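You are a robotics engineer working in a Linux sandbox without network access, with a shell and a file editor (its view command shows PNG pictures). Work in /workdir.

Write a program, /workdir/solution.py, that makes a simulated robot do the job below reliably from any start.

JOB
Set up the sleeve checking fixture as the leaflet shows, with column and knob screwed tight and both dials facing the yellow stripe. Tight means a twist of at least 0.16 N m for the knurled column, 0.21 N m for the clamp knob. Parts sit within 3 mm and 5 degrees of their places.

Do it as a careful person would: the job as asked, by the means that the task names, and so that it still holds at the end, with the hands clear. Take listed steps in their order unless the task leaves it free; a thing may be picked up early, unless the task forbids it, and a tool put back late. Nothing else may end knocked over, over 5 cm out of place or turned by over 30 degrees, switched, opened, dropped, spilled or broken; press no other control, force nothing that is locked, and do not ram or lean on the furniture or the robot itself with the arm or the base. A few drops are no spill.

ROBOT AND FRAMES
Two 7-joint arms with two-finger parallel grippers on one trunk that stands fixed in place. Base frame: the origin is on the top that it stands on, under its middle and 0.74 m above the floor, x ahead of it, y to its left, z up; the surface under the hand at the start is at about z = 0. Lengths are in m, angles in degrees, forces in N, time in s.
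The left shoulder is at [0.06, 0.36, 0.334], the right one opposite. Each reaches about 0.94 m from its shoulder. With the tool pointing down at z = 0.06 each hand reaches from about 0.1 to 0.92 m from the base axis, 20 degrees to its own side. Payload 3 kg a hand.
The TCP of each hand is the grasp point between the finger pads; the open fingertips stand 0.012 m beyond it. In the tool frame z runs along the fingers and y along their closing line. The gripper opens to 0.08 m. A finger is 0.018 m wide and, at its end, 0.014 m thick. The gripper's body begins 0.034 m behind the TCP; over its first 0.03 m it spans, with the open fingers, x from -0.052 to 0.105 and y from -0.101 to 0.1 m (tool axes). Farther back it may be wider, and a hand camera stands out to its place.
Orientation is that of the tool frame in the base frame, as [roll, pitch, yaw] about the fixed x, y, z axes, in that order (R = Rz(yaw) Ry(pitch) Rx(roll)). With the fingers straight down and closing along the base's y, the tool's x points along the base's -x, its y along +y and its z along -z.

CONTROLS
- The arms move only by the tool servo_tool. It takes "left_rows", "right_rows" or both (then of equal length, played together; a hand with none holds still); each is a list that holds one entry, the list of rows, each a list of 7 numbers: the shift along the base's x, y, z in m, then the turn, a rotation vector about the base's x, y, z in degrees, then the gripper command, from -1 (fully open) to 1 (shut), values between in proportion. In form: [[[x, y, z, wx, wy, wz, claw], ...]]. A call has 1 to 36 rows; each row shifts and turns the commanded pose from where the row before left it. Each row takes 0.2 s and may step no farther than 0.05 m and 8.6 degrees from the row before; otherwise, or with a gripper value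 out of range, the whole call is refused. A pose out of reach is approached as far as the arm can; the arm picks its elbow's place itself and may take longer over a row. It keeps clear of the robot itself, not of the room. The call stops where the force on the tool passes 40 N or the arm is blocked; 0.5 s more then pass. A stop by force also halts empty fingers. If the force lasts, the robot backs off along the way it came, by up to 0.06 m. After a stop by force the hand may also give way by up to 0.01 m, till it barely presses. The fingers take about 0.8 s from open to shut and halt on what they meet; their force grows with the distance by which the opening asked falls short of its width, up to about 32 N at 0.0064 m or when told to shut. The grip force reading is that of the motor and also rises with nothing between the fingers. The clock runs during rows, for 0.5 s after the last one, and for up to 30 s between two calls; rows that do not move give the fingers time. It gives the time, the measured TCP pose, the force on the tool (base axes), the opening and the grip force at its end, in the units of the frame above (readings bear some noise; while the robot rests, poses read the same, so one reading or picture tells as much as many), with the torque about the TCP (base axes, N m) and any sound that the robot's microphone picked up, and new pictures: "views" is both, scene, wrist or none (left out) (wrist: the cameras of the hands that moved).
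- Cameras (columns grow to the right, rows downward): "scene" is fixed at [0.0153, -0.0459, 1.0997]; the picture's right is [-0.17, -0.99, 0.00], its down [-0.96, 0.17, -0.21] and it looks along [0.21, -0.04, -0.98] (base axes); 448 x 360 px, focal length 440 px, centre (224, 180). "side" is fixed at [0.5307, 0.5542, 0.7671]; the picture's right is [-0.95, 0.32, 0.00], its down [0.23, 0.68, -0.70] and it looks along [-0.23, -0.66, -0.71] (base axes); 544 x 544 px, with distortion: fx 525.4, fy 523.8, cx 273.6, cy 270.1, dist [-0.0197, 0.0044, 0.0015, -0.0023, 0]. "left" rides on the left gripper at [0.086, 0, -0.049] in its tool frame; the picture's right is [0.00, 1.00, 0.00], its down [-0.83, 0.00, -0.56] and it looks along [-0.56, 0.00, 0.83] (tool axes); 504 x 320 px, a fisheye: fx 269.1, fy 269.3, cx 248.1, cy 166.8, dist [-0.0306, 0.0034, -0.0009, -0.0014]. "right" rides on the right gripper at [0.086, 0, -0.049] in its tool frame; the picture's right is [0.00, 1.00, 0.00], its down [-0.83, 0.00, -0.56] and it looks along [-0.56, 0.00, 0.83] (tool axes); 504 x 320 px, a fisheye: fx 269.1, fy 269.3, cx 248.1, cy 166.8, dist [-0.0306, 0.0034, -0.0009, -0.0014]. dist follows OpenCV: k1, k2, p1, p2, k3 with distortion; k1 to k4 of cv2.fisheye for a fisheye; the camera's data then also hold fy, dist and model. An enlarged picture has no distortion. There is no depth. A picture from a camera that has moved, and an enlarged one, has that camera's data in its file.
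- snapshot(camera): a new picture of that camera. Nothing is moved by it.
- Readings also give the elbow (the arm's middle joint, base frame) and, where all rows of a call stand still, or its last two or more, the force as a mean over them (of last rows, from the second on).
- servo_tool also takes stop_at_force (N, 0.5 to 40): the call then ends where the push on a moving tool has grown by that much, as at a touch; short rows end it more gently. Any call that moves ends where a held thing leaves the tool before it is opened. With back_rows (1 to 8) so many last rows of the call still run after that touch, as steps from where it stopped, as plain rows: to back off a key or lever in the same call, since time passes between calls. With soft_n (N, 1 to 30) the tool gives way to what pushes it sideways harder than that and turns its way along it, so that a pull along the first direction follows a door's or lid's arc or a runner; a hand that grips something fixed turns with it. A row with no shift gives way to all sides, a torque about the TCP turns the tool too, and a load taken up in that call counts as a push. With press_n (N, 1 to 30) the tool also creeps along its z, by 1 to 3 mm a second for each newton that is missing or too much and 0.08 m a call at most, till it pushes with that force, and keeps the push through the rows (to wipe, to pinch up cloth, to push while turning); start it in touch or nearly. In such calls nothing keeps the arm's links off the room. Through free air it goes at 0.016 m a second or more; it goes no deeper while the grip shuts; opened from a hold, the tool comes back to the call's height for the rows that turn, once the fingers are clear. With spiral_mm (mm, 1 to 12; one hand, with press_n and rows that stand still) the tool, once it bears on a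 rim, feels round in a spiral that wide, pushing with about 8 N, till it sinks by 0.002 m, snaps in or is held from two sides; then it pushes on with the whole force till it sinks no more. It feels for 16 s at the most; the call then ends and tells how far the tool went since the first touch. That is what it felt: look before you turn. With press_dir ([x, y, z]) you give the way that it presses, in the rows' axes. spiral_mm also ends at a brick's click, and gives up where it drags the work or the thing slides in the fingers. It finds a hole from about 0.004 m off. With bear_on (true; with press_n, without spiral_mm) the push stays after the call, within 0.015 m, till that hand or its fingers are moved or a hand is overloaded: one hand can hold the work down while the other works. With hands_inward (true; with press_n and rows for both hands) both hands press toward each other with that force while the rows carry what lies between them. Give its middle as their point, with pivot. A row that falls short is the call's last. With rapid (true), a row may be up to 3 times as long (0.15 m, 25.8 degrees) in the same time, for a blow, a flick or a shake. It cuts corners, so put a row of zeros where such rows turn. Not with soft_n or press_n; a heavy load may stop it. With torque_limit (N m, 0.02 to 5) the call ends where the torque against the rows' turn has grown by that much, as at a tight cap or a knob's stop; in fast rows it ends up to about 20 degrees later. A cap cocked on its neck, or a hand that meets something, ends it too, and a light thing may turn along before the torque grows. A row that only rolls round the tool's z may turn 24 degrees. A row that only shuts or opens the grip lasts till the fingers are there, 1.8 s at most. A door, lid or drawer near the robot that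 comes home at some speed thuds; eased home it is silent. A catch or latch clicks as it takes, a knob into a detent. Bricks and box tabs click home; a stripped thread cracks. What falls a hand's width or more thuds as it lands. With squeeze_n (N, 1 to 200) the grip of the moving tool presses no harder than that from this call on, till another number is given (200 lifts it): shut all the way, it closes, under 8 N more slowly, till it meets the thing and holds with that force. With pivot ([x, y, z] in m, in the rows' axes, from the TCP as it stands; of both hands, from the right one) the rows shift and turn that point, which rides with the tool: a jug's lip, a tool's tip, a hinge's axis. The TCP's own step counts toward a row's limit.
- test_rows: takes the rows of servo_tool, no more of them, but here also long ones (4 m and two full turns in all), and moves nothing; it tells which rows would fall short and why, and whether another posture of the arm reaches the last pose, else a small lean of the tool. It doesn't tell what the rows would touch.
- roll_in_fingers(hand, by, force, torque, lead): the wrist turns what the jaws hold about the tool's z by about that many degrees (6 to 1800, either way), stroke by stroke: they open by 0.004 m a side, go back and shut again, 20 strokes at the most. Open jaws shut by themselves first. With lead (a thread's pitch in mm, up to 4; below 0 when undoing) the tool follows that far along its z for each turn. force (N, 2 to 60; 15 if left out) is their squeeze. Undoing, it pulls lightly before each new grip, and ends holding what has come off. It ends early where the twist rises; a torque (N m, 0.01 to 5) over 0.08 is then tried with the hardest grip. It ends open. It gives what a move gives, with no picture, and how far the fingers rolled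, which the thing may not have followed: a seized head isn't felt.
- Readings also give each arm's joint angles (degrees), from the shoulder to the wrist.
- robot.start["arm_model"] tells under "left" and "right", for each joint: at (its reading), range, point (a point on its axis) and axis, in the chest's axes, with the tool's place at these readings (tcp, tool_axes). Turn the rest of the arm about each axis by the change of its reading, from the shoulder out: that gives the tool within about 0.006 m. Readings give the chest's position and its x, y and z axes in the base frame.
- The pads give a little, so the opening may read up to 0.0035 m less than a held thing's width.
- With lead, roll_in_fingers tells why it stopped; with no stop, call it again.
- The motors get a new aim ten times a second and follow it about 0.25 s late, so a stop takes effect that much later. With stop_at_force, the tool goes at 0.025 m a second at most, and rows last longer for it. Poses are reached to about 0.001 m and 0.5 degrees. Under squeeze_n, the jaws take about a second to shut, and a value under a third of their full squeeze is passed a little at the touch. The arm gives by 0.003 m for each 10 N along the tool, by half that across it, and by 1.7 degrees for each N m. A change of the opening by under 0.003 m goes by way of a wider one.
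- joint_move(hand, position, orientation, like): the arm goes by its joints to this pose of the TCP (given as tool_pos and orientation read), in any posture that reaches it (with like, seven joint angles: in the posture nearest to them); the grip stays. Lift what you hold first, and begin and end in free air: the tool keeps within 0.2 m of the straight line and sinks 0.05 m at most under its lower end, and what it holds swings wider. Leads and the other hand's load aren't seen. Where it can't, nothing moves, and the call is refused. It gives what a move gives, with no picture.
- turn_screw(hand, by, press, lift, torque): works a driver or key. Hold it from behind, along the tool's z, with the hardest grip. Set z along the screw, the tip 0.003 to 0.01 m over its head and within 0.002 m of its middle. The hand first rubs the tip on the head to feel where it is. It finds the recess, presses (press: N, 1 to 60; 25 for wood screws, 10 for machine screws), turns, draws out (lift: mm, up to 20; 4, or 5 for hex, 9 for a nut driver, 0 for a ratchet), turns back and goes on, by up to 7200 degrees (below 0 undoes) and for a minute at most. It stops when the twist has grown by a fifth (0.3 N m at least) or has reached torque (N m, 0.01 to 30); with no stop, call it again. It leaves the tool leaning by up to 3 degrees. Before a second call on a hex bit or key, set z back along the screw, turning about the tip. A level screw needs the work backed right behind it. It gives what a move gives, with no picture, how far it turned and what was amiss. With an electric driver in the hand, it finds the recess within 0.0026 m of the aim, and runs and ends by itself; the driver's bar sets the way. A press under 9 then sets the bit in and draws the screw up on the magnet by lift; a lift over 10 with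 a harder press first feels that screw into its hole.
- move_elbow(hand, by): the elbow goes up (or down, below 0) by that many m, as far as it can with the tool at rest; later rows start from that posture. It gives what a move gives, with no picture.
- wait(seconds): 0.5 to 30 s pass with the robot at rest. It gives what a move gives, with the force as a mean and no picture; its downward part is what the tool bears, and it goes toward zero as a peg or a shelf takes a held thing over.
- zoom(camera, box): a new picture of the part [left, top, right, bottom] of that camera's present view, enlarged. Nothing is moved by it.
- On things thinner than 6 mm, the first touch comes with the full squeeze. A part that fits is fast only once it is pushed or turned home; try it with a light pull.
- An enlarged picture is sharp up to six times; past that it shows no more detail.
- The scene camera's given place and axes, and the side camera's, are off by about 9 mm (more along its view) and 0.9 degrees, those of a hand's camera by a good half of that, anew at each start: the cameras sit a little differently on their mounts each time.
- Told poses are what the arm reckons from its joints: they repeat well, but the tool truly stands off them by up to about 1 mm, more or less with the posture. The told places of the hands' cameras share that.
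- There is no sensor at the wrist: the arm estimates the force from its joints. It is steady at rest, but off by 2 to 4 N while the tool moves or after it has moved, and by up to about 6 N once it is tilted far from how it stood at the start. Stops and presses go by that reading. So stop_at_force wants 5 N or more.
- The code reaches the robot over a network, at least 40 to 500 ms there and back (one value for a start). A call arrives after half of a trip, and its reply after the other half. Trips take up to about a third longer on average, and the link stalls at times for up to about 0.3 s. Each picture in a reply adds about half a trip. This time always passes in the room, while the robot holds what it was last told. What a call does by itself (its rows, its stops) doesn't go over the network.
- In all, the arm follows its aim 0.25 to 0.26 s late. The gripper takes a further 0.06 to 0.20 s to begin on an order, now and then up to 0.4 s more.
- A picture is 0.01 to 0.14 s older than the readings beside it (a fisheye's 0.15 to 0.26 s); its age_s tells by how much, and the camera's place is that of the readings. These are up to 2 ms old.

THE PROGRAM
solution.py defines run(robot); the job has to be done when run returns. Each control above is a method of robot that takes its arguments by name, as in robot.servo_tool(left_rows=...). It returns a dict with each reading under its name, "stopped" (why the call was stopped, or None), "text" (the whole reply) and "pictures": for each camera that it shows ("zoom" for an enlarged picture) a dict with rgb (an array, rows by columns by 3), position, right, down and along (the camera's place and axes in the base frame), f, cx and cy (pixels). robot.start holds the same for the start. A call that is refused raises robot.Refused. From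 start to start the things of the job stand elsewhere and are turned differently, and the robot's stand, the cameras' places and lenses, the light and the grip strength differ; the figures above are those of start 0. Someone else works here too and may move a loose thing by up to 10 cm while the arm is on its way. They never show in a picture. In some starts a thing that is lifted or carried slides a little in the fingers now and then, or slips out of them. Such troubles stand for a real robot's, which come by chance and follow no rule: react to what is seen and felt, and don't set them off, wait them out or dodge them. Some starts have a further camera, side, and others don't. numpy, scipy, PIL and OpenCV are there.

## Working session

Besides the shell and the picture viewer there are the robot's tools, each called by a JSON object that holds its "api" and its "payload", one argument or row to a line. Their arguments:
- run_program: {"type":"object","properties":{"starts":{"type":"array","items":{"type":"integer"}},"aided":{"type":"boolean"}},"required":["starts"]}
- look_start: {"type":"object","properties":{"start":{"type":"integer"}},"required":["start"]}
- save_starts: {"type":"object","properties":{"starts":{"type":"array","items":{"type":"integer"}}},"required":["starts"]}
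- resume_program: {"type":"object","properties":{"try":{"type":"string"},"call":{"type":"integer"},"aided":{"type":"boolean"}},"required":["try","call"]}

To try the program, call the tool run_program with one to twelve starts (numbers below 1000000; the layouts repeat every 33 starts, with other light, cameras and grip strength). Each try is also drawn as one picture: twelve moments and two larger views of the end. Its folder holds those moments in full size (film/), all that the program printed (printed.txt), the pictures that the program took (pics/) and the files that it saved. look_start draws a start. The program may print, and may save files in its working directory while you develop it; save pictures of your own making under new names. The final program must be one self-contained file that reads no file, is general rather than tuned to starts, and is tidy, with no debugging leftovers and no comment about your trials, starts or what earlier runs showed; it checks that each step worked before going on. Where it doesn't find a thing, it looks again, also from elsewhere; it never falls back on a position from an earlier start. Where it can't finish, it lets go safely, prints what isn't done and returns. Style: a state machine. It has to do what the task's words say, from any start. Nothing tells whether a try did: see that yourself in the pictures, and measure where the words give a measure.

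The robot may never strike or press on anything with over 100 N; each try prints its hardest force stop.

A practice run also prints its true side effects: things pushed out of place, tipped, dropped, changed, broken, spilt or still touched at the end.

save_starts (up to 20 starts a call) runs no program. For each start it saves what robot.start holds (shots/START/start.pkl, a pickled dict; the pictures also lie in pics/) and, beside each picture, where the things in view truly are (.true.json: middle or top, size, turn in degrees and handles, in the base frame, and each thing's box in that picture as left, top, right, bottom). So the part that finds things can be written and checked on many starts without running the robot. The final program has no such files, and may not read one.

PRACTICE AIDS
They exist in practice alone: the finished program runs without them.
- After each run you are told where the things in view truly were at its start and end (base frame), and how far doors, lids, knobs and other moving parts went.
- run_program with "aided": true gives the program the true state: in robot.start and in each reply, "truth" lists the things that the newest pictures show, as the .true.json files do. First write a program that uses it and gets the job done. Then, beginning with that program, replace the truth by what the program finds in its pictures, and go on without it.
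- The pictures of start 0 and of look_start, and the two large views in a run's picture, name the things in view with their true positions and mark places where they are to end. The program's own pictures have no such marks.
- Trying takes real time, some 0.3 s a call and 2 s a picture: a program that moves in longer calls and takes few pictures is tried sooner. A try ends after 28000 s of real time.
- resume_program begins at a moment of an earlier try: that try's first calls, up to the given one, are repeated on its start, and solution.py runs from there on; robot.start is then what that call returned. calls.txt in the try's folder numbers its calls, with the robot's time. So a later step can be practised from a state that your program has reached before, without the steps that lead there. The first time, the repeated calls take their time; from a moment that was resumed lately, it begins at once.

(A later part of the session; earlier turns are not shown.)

```bash
cd /workdir && cat src/d_vision.py src/i_survey.py
```

```text
# ---------------------------------------------------------------- pictures

DIRECTIONS = 8
VIEW_ERROR = 1.0 * MM
WOOD, PALE, DARK, BRASS, ORANGE, RED, BLUE, GREEN, GLARE = range(9)
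COLOURS = {"wood": [WOOD], "pale": [PALE], "dark": [DARK], "grey": [PALE, DARK], "brass": [BRASS],
           "orange": [ORANGE], "red": [RED], "blue": [BLUE], "green": [GREEN]}


def camera_pose(data):
    return pose(data["position"], axes(data["along"], data["right"]))


def tints(rgb):
    """Red over green, green over blue, and brightness, as logarithms."""
    r, g, b = cv2.split(np.log(cv2.GaussianBlur(rgb.astype(np.float32), (0, 0), 1.2) + 8))
    return cv2.merge([r - g, g - b, (r + g + b) / 3])


@dataclass
class Calibration:
    """How a camera truly sits on its mount, how far its arm stands off its readings, and how wood looks to it."""
    mount_fix: np.ndarray = field(default_factory=lambda: np.eye(4))
    offset: np.ndarray = field(default_factory=lambda: np.zeros(3))
    wood: np.ndarray = field(default_factory=lambda: np.array([0.28, 0.35, 4.7]))

    def learn_wood(self, pictures):
        samples = np.vstack([tints(picture.rgb)[::8, ::8].reshape(-1, 3) for picture in pictures])
        for window in (0.16, 0.1, 0.07):
            like_wood = samples[(np.abs(samples - self.wood)[:, :2] < window).all(axis=1)]
            if len(like_wood) > 500:
                self.wood = np.median(like_wood, axis=0)


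class Picture:
    """An enlarged picture of a hand camera. Its blockers are the parts of the robot at that moment."""

    def __init__(self, data, calibration, blockers=()):
        self.rgb = np.asarray(data["rgb"])
        self.f, self.centre = data["f"], np.array([data["cx"], data["cy"]]) - 0.5
        self.size = np.array(self.rgb.shape[1::-1])
        self.told, self.calibration = camera_pose(data), calibration
        self.blockers = [solid for solid in blockers if solid.gap(self.told[:3, 3]) > 20 * MM]
        self.correction, self.doubt = np.zeros(3), VIEW_ERROR
        self.find_edges()

    @property
    def camera(self):
        return shifted(self.told @ self.calibration.mount_fix, self.calibration.offset + self.correction)

    @property
    def eye(self):
        return self.camera[:3, 3]

    @cached_property
    def colours(self):
        """The colour class of each pixel, judged against the wood."""
        u, v, light = cv2.split(tints(self.rgb) - self.calibration.wood.astype(np.float32))
        rules = [((u < -0.5) & (v < -0.55), BLUE), ((u > 0.28) & (v < 0.2), RED), ((u < -0.33) & (v > -0.17), GREEN),
                 ((v > 0.16) & (u - 0.2 * v > 0.11), ORANGE), (v - np.maximum(u, -0.1) > 0.15, BRASS),
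                 (self.rgb.max(axis=2) > 250, GLARE), ((u + v > -0.24) & (light > -0.8), WOOD), (light < -0.25, DARK)]
        return np.select(*zip(*rules), PALE).astype(np.uint8)

    def project(self, points):
        """Pixels and depths of points."""
        camera = self.camera
        p = (points - camera[:3, 3]) @ camera[:3, :3]
        depth = np.maximum(p[..., 2], 1e-3)
        return self.f * p[..., :2] / depth[..., None] + self.centre, depth

    def inside(self, pixels, border=3):
        column, row = pixels[..., 0], pixels[..., 1]
        return (column >= border) & (row >= border) & (column < self.size[0] - border) & (row < self.size[1] - border)

    def index(self, pixels):
        at = np.clip(np.rint(pixels), 0, self.size - 1).astype(int)
        return at[..., 1], at[..., 0]

    def on_level(self, pixels, height):
        """Where the rays through these pixels meet a level plane."""
        flat = (np.asarray(pixels, float) - self.centre) / self.f
        rays = np.concatenate([flat, np.ones_like(flat[..., :1])], axis=-1) @ self.camera[:3, :3].T
        return self.eye + rays * ((height - self.eye[2]) / np.minimum(rays[..., 2:], -0.05))

    def shows(self, points, blockers=()):
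        """Which points lie in the picture with nothing in front of them."""
        shown = self.inside(self.project(points)[0])
        if shown.any():
            near = points[shown]
            centre = near.mean(axis=0)
            radius = np.linalg.norm(near - centre, axis=1).max()
            hidden = np.zeros(len(near), bool)
            for solid in in_the_way([*self.blockers, *blockers], centre, radius, self.eye):
                hidden |= solid.hides(near, self.eye) & (solid.gap(near) > 0)
            shown[shown] = ~hidden
        return shown

    def find_edges(self):
        """Finds thin edges and tables, for each pixel and direction, the nearest of them."""
        r, g, b = cv2.split(cv2.GaussianBlur(self.rgb.astype(np.float32), (0, 0), 1.1))
        channels = cv2.merge([(r + g + b) / 3, 1.3 * (r - g), g - b])
        light = cv2.GaussianBlur(channels[..., 0], (0, 0), 7) + 25
        dx, dy = (cv2.Sobel(channels, cv2.CV_32F, i, 1 - i, scale=1 / 8) for i in (1, 0))
        xx, yy, xy = (dx * dx).sum(axis=2), (dy * dy).sum(axis=2), (dx * dy).sum(axis=2)
        across = 0.5 * np.arctan2(2 * xy, xx - yy)
        strength = np.sqrt((xx + yy + np.hypot(xx - yy, 2 * xy)) / 2) / light
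        cols, rows = np.meshgrid(*(np.arange(n, dtype=np.float32) for n in self.size))
        c, s = np.cos(across), np.sin(across)
        before, after = (cv2.remap(strength, cols + k * c, rows + k * s, cv2.INTER_LINEAR) for k in (-1, 1))
        ridge = (strength >= before) & (strength > after) & (strength > max(0.009, 3.2 * np.median(strength)))
        _, labels, stats, _ = cv2.connectedComponentsWithStats(ridge.astype(np.uint8))
        ridge &= stats[labels, cv2.CC_STAT_AREA] >= 5
        offset = 0.5 * (before - after)[ridge] / (before + after - 2 * strength)[ridge]
        self.edge_normals = np.column_stack([c[ridge], s[ridge]])
        self.edges = np.column_stack([cols[ridge], rows[ridge]]) + offset[:, None] * self.edge_normals
        self.edge_table = np.vstack([[-1e4, -1e4], self.edges])
        self.claimed = np.zeros(len(self.edge_table), bool)
        self.nearest = np.zeros((DIRECTIONS, *ridge.shape), np.uint16)
        for k in range(DIRECTIONS):
            alike = ridge & (np.cos(2 * (across - k * np.pi / DIRECTIONS)) > 0.68)
            if alike.any():
                _, labels = cv2.distanceTransformWithLabels((~alike).astype(np.uint8), cv2.DIST_L2, 3,
                                                            labelType=cv2.DIST_LABEL_PIXEL)
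                self.nearest[k] = np.r_[0, np.flatnonzero(alike[ridge]) + 1][labels]

    def claim(self, shape, T):
        """Marks the edges that this thing accounts for, so that they aren't taken for a loose part."""
        if self.inside(self.project(apply(T, shape.points))[0]).sum() < 20:
            return
        fit = Fit(shape, [T], [self], spread=FIXED, samples=400).refine(2, 1)
        points, directions, weight = (values[0] for values in fit.edges_in(0, len(shape.points)))
        lines = np.zeros(self.rgb.shape[:2], np.uint8)
        ends = points[weight > 0, None] + 1.7 * MM * directions[weight > 0, None] * [[-1], [1]]
        pixels, depth = self.project(apply(fit.as_seen(0)[0], ends))
        if len(pixels):
            cv2.polylines(lines, np.rint(pixels).astype(np.int32), False, 1, int(2 + MM * self.f / depth.mean()))
            self.claimed[1:] |= lines[self.index(self.edges)] > 0

    def match(self, points, directions, loose):
        """For model edges, in m: how far the nearest like edge is, its offset across, and that offset's direction."""
        R = self.camera[:3, :3]
        pixels, depth = self.project(points)
        flat = (pixels - self.centre) / self.f
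        d = directions @ R
        normal = unit((d[..., :2] - flat * d[..., 2:])[..., ::-1] * [-1, 1])
        k = np.rint(np.arctan2(normal[..., 1], normal[..., 0]) * DIRECTIONS / np.pi).astype(int) % DIRECTIONS
        nearest = self.nearest[(k, *self.index(pixels))]
        miss = self.edge_table[nearest * ~(loose & self.claimed[nearest])] - pixels
        across = dot(miss, normal)
        away = np.maximum(np.abs(across), np.sqrt(dot(miss, miss)) - 0.7)
        slope = np.concatenate([normal, -dot(normal, flat)[..., None]], axis=-1)
        return away * depth / self.f, across * depth / self.f, slope @ R.T


def in_the_way(solids, centre, radius, eye):
    """The solids that may come between the eye and a ball."""
    if not solids:
        return []
    line = np.linspace(centre, eye, 16)
    reach = np.linspace(radius, 0, 16) + distance(centre, eye) / 30
    middles = np.array([solid.pose[:3, 3] for solid in solids])
    sizes = np.linalg.norm([solid.half for solid in solids], axis=1)
    close = (np.linalg.norm(middles[:, None] - line, axis=2) < reach + sizes[:, None]).any(axis=1)
    return [solid for solid, near in zip(solids, close) if near and (solid.gap(line) < reach).any()]


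# ---------------------------------------------------------------- fitting shapes to pictures

EDGE_ERROR = 0.14 * MM
FREE = (20, 20, 8, 30, 30, 30)
LEVEL = (20, 20, 0.02, 0.01, 0.01, 30)
FIXED = (0.02, 0.02, 0.02, 0.01, 0.01, 0.01)


class Fit:
    """Draws many guesses of a shape's pose onto the pictures' edges at once.

    spread tells how far the truth may lie from a guess, in mm and degrees along and about the axes
    of frame. Each picture may be off as a whole by a little; that shift is fitted too.
    """

    def __init__(self, shape, guesses, pictures, blockers=(), spread=FREE, frame=np.eye(3), samples=120):
        self.shape, self.pictures, self.blockers, self.samples = shape, list(pictures), list(blockers), samples
        self.guesses = np.array(guesses)
        self.poses = self.guesses.copy()
        self.shifts = np.zeros((len(self.poses), len(self.pictures), 3))
        spread = np.r_[np.multiply(spread[:3], MM), np.radians(spread[3:])]
        both = np.kron(np.eye(2), frame)
        self.trust = both @ np.diag(spread ** -2.0) @ both.T

    def middles(self, poses):
        return poses[:, :3, :3] @ self.shape.middle + poses[:, :3, 3]

    def as_seen(self, k):
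        poses = self.poses.copy()
        poses[:, :3, 3] += self.shifts[:, k]
        return poses

    def local_eye(self, k):
        return np.einsum("hji,hj->hi", self.poses[:, :3, :3], self.pictures[k].eye - self.poses[:, :3, 3])

    def edges_in(self, k, count):
        """Edge samples that picture k should show of each pose, and their weights; all of them would sum to 1."""
        shape, eye = self.shape, self.local_eye(k)
        one, other = (eye @ n.T > dot(shape.points, n) for n in (shape.one, shape.other))
        weight = np.where(one != other, 1.0, one * shape.crease)
        chosen = np.argsort(weight == 0, axis=1, kind="stable")[:, :min(count, (weight > 0).sum(axis=1).max() + 1)]
        weight, points = np.take_along_axis(weight, chosen, axis=1), shape.points[chosen]
        weight[shape.hides_own(points, eye[:, None])] = 0
        weight /= weight.sum(axis=1, keepdims=True) + 1e-9
        return points, shape.directions[chosen], weight * self.pictures[k].shows(apply_all(self.as_seen(k), points),
                                                                                 self.blockers)

    def match(self, k, points, directions):
        world = apply_all(self.as_seen(k), points)
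        return world, *self.pictures[k].match(world, apply_all(self.poses, directions, False), self.shape.loose)

    def pixel_size(self, k):
        return np.linalg.norm(self.middles(self.poses) - self.pictures[k].eye, axis=1)[:, None] / self.pictures[k].f

    def refine(self, *reaches):
        """reaches are the distances in mm over which edges pull, stage by stage."""
        for reach in reaches:
            samples = [self.edges_in(k, self.samples) for k in range(len(self.pictures))]
            for _ in range(3):
                self.step(samples, reach * MM)
        return self

    def step(self, samples, reach):
        middles = self.middles(self.poses)
        back = np.hstack([self.middles(self.guesses) - middles,
                          rotation_vector(self.guesses[:, :3, :3] @ self.poses[:, :3, :3].transpose(0, 2, 1))])
        damping = np.diag(np.r_[np.ones(3), np.full(3, self.shape.radius ** 2)]) * 0.3 / reach ** 2
        A, b = np.tile(self.trust + damping, (len(middles), 1, 1)), back @ self.trust
        eliminated = []
        for k, (points, directions, weight) in enumerate(samples):
            world, away, across, slope = self.match(k, points, directions)
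            J = np.concatenate([slope, np.cross(world - middles[:, None], slope)], axis=-1)
            weight = weight / (1 + away ** 2 / (reach ** 2 + self.pixel_size(k) ** 2)) ** 2 / EDGE_ERROR ** 2
            H = (J * weight[..., None]).transpose(0, 2, 1) @ J
            g = np.einsum("hnk,hn->hk", J, weight * across)
            firmness = self.pictures[k].doubt ** -2
            give = np.linalg.inv(H[:, :3, :3] + firmness * np.eye(3))
            own = (give @ (g[:, :3] - firmness * self.shifts[:, k])[..., None])[..., 0]
            A += H - H[:, :, :3] @ give @ H[:, :3]
            b += g - (H[:, :, :3] @ own[..., None])[..., 0]
            eliminated.append((own, give @ H[:, :3]))
        step = np.linalg.solve(A, b[..., None])
        for k, (own, coupling) in enumerate(eliminated):
            self.shifts[:, k] += own - (coupling @ step)[..., 0]
        self.poses[:, :3, :3] = Rotation.from_rotvec(step[:, 3:, 0]).as_matrix() @ self.poses[:, :3, :3]
        self.poses[:, :3, 3] = middles + step[:, :3, 0] - self.poses[:, :3, :3] @ self.shape.middle

    def edge_scores(self, slack=2.5 * MM):
        """For each pose: the share of its visible edges that is found, and how many whole views that rests on."""
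        found, seen = np.zeros((2, len(self.poses)))
        for k in range(len(self.pictures)):
            points, directions, weight = self.edges_in(k, 2 * self.samples)
            away = self.match(k, points, directions)[1]
            close = np.exp(-0.5 * away ** 2 / (self.pixel_size(k) ** 2 + (0.2 * MM) ** 2))
            found += (weight * close).sum(axis=1) / (1 + (np.linalg.norm(self.shifts[:, k], axis=1) / slack) ** 4)
            seen += weight.sum(axis=1)
        return found / (seen + 0.15), seen

    def colour_scores(self):
        """For each pose: the share of its visible faces that has the right colour."""
        right, seen = np.full((2, len(self.poses)), 1e-3)
        for k, picture in enumerate(self.pictures):
            eye = self.local_eye(k)[:, None]
            for colour, (points, normals) in self.shape.patches.items():
                facing = dot(unit(eye - points), normals)
                local = np.broadcast_to(points, (len(eye), *points.shape))
                world = apply_all(self.as_seen(k), local)
                classes = picture.colours[picture.index(picture.project(world)[0])]
                weight = facing * ((facing > 0.3) & ~self.shape.hides_own(local, eye) & (classes != GLARE)
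                                   & picture.shows(world, self.blockers))
                right += (weight * np.isin(classes, COLOURS[colour])).sum(axis=1)
                seen += weight.sum(axis=1)
        return right / seen

    def spine_scores(self):
        """For each pose: the share of its visible spine along which some edge runs."""
        found, seen = np.ones((2, len(self.poses)))
        points = np.tile(self.shape.spine, (len(self.poses), 1, 1))
        for k, picture in enumerate(self.pictures if points.size else ()):
            world, away, _, _ = self.match(k, points, np.broadcast_to(Z, points.shape))
            shown = picture.shows(world, self.blockers) & ~self.shape.hides_own(points, self.local_eye(k)[:, None])
            found += (shown & (away < 2.5 * MM)).sum(axis=1)
            seen += shown.sum(axis=1)
        return found / seen

    def scores(self, slack=2.5 * MM):
        """How well the pictures bear out each pose; one upside down or sunk into the table is less likely."""
        on_its_head = self.poses[:, 2, 2] < -0.7
        lowest = (self.poses[:, 2, :3] @ self.shape.points[:200].T).min(axis=1) + self.poses[:, 2, 3]
        return (self.edge_scores(slack)[0] * np.minimum(1.0, 0.2 + self.colour_scores())
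                * (0.7 + 0.3 * self.spine_scores()) * (1 - 0.1 * on_its_head)
                * np.interp(lowest, [-25 * MM, -8 * MM], [0.5, 1.0]))

    def keep(self, count, slack=2.5 * MM):
        """Keeps the best poses, best first."""
        self.score = self.scores(slack)
        best = np.argsort(-self.score)[:count]
        self.guesses, self.poses, self.shifts, self.score = (
            values[best] for values in (self.guesses, self.poses, self.shifts, self.score))
        return self


# ---------------------------------------------------------------- looking over the table

def sweep_spots(round_number):
    """Spots that cover the table row by row; each round takes other ones."""
    xs, ys = ((0.13, 0.33, 0.53), np.linspace(0.6, -0.6, 7)) if round_number % 2 == 0 else (
        (0.05, 0.23, 0.43, 0.6), np.linspace(-0.7, 0.7, 8))
    return [np.array([x, y, 0.01]) for row, y in enumerate(ys) for x in xs[::1 - 2 * (row % 2)]]


def overview(cell, spot, round_number=0):
    return cell.look(spot, 0.145, 0.42 - 0.04 * min(round_number, 2), ((86, 70, 55), (68, 82, 55))[round_number > 0])


def base_sightings(cell, hand, base):
    """Groups of sightings of the base: one with only the wrist turning between them, the others single."""
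    top = apply(base.pose, BASE_TOP * MM * Z)
    q, strain = hand.arm.postures(pose(top + 0.13 * Z, TOOL_DOWN) @ SPINS[::4])
    rolled, singles = [], []
    for roll in np.linspace(hand.arm.low[6] + 0.5, hand.arm.high[6] - 0.5, 4):
        with suppress(Setback):
            cell.travel(hand, np.r_[q.reshape(-1, 7)[strain.argmin(), :6], roll])
            rolled.append(cell.picture(hand, top, 0.1))
    for span, elevations in ((0.25, (86, 75)), (0.4, (55, 65)), (0.3, (35, 45))):
        singles.append(cell.look(top, 0.11, span, elevations, list(filter(None, singles)), base, [hand]))
    groups = [[sighting_of_base(picture, base.pose) for picture in group if picture]
              for group in (rolled, *zip(singles))]
    return [list(filter(None, group)) for group in groups]


def find_furnishings(cell, pictures):
    """Adds the boards and the leaflet that the pictures show and that aren't known yet."""
    for kind in ("parts board", "pin block", "leaflet"):
        if not cell.of_kind(kind):
            cell.things += filter(None, [find_large(kind, pictures, cell, 5 * MM)])
    for picture in pictures:
        cell.explain(picture)


def guesses_from(picture, thing, cell):
    """Poses near the thing's believed place that one picture suggests, at several distances from the camera."""
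    for place, poses in sites(thing.kind, picture, cell):
        if distance(place[:2], thing.middle[:2]) < max(thing.shape.radius, 0.025):
            T = best_fit(thing.kind, poses, [picture], cell.solids())[0]
            ray = unit(apply(T, thing.shape.middle) - picture.eye)
            yield from (*poses, *(shifted(T, depth * MM * ray) for depth in range(-15, 16, 5)))


def examine(cell, thing):
    """Looks at a part from close by and from two sides or more. It is kept, in its true pose, only if it is there."""
    shape, pictures, best = thing.shape, [], (thing.pose, 0.0, [])
    guesses = [*shaken(thing.pose, shape, 6), thing.pose @ flipped(thing.kind)]
    before = thing.middle  #dev
    cell.forget(thing)
    while len(pictures) < 2 or (len(pictures) < 4 and 0.8 * FAINT_FIT < best[1] < FAIR_FIT):
        picture = cell.look(thing.middle, shape.radius + 0.035, 0.25 + shape.radius / 2, (56, 70, 45, 84), pictures)
        if picture is None:
            break
        guesses += guesses_from(picture, thing, cell)
        for pair in ((other, picture) for other in pictures):
            best = max(best, (*best_fit(thing.kind, guesses, pair, cell.solids(), 250), pair), key=lambda fit: fit[1])
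        pictures.append(picture)
    thing.pose, thing.score, pair = best
    log('  examine', thing.kind, round(thing.score, 2), before.round(3), '->', thing.middle.round(4), 'tilt', round(angle(thing.pose[:3, 2], Z)), [p.n for p in pictures], [p.n for p in pair], overlaps(thing, cell), TRUTH(thing))  #dev
    if thing.score < GOOD_FIT or overlaps(thing, cell):
        return False
    thing.pose = settled(thing, pair, cell)
    cell.things.append(thing)
    return True


def missing_kinds(cell):
    return [kind for kind, count in COUNTS.items() if len(cell.of_kind(kind)) < count]


def find_parts(cell, pictures, kinds):
    """Adds the missing parts that the pictures show and a close look bears out."""
    doubted = []
    for thing in sorted((each for kind in kinds for each in candidates(kind, pictures, cell)),
                        key=lambda each: -each.score):
        if thing.kind not in missing_kinds(cell) or overlaps(thing, cell):
            continue
        log(' candidate', thing.kind, round(thing.score, 2), thing.middle.round(3), TRUTH(thing))  #dev
        like = [place for kind, place in doubted if kind == thing.kind]
        if len(like) < 4 and all(distance(place, thing.middle) > 0.02 for place in like):
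            place = thing.middle
            if not examine(cell, thing):
                doubted.append((thing.kind, place))


def survey(cell):
    """Finds the base, tunes both cameras on it, and finds all else that lies in plain view."""
    pictures = []
    for round_number in range(2):
        pictures += filter(None, (overview(cell, spot, round_number) for spot in sweep_spots(round_number)))
        for hand in cell.hands:
            hand.calibration.learn_wood([picture for picture in pictures if picture.calibration is hand.calibration])
        base = find_large("base", pictures, cell, 20 * MM)
        if base:
            break
    else:
        raise Setback("the fixture's base was not found")
    cell.things = [base]
    groups = [group for hand in sorted(cell.hands, key=cell.is_parked) for group in base_sightings(cell, hand, base)]
    log('sightings', [len(g) for g in groups])  #dev
    calibrate([hand.calibration for hand in cell.hands], groups, base)
    cell.seats, cell.outline = seats_on(base), table_outline(pictures)
    find_furnishings(cell, pictures)
    log('large', [(t.kind, t.pose[:3, 3].round(4).tolist()) for t in cell.things])  #dev
    find_parts(cell, pictures, COUNTS)
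    for kind in missing_kinds(cell):
        search(cell, kind, None, 1)
    return base


def search(cell, kind, near, rounds=3):
    """Looks for the missing parts of a kind, first round this place or their board and then all over the table."""
    for board in cell.of_kind("pin block" if kind in PIN_LENGTHS else "parts board")[:near is None]:
        near = board.middle
    for round_number in range(1, rounds + 1):
        spots = sweep_spots(round_number)
        if near is not None:
            near = near * [1, 1, 0] + 0.01 * Z
            spots = [near] + sorted(spots, key=lambda spot: distance(spot, near))
        for spot in spots:
            if kind not in missing_kinds(cell):
                return
            pictures = [overview(cell, spot, round_number)] if cell.on_table(spot, -0.08) else []
            if any(pictures):
                find_furnishings(cell, pictures)
                find_parts(cell, pictures, missing_kinds(cell))
```

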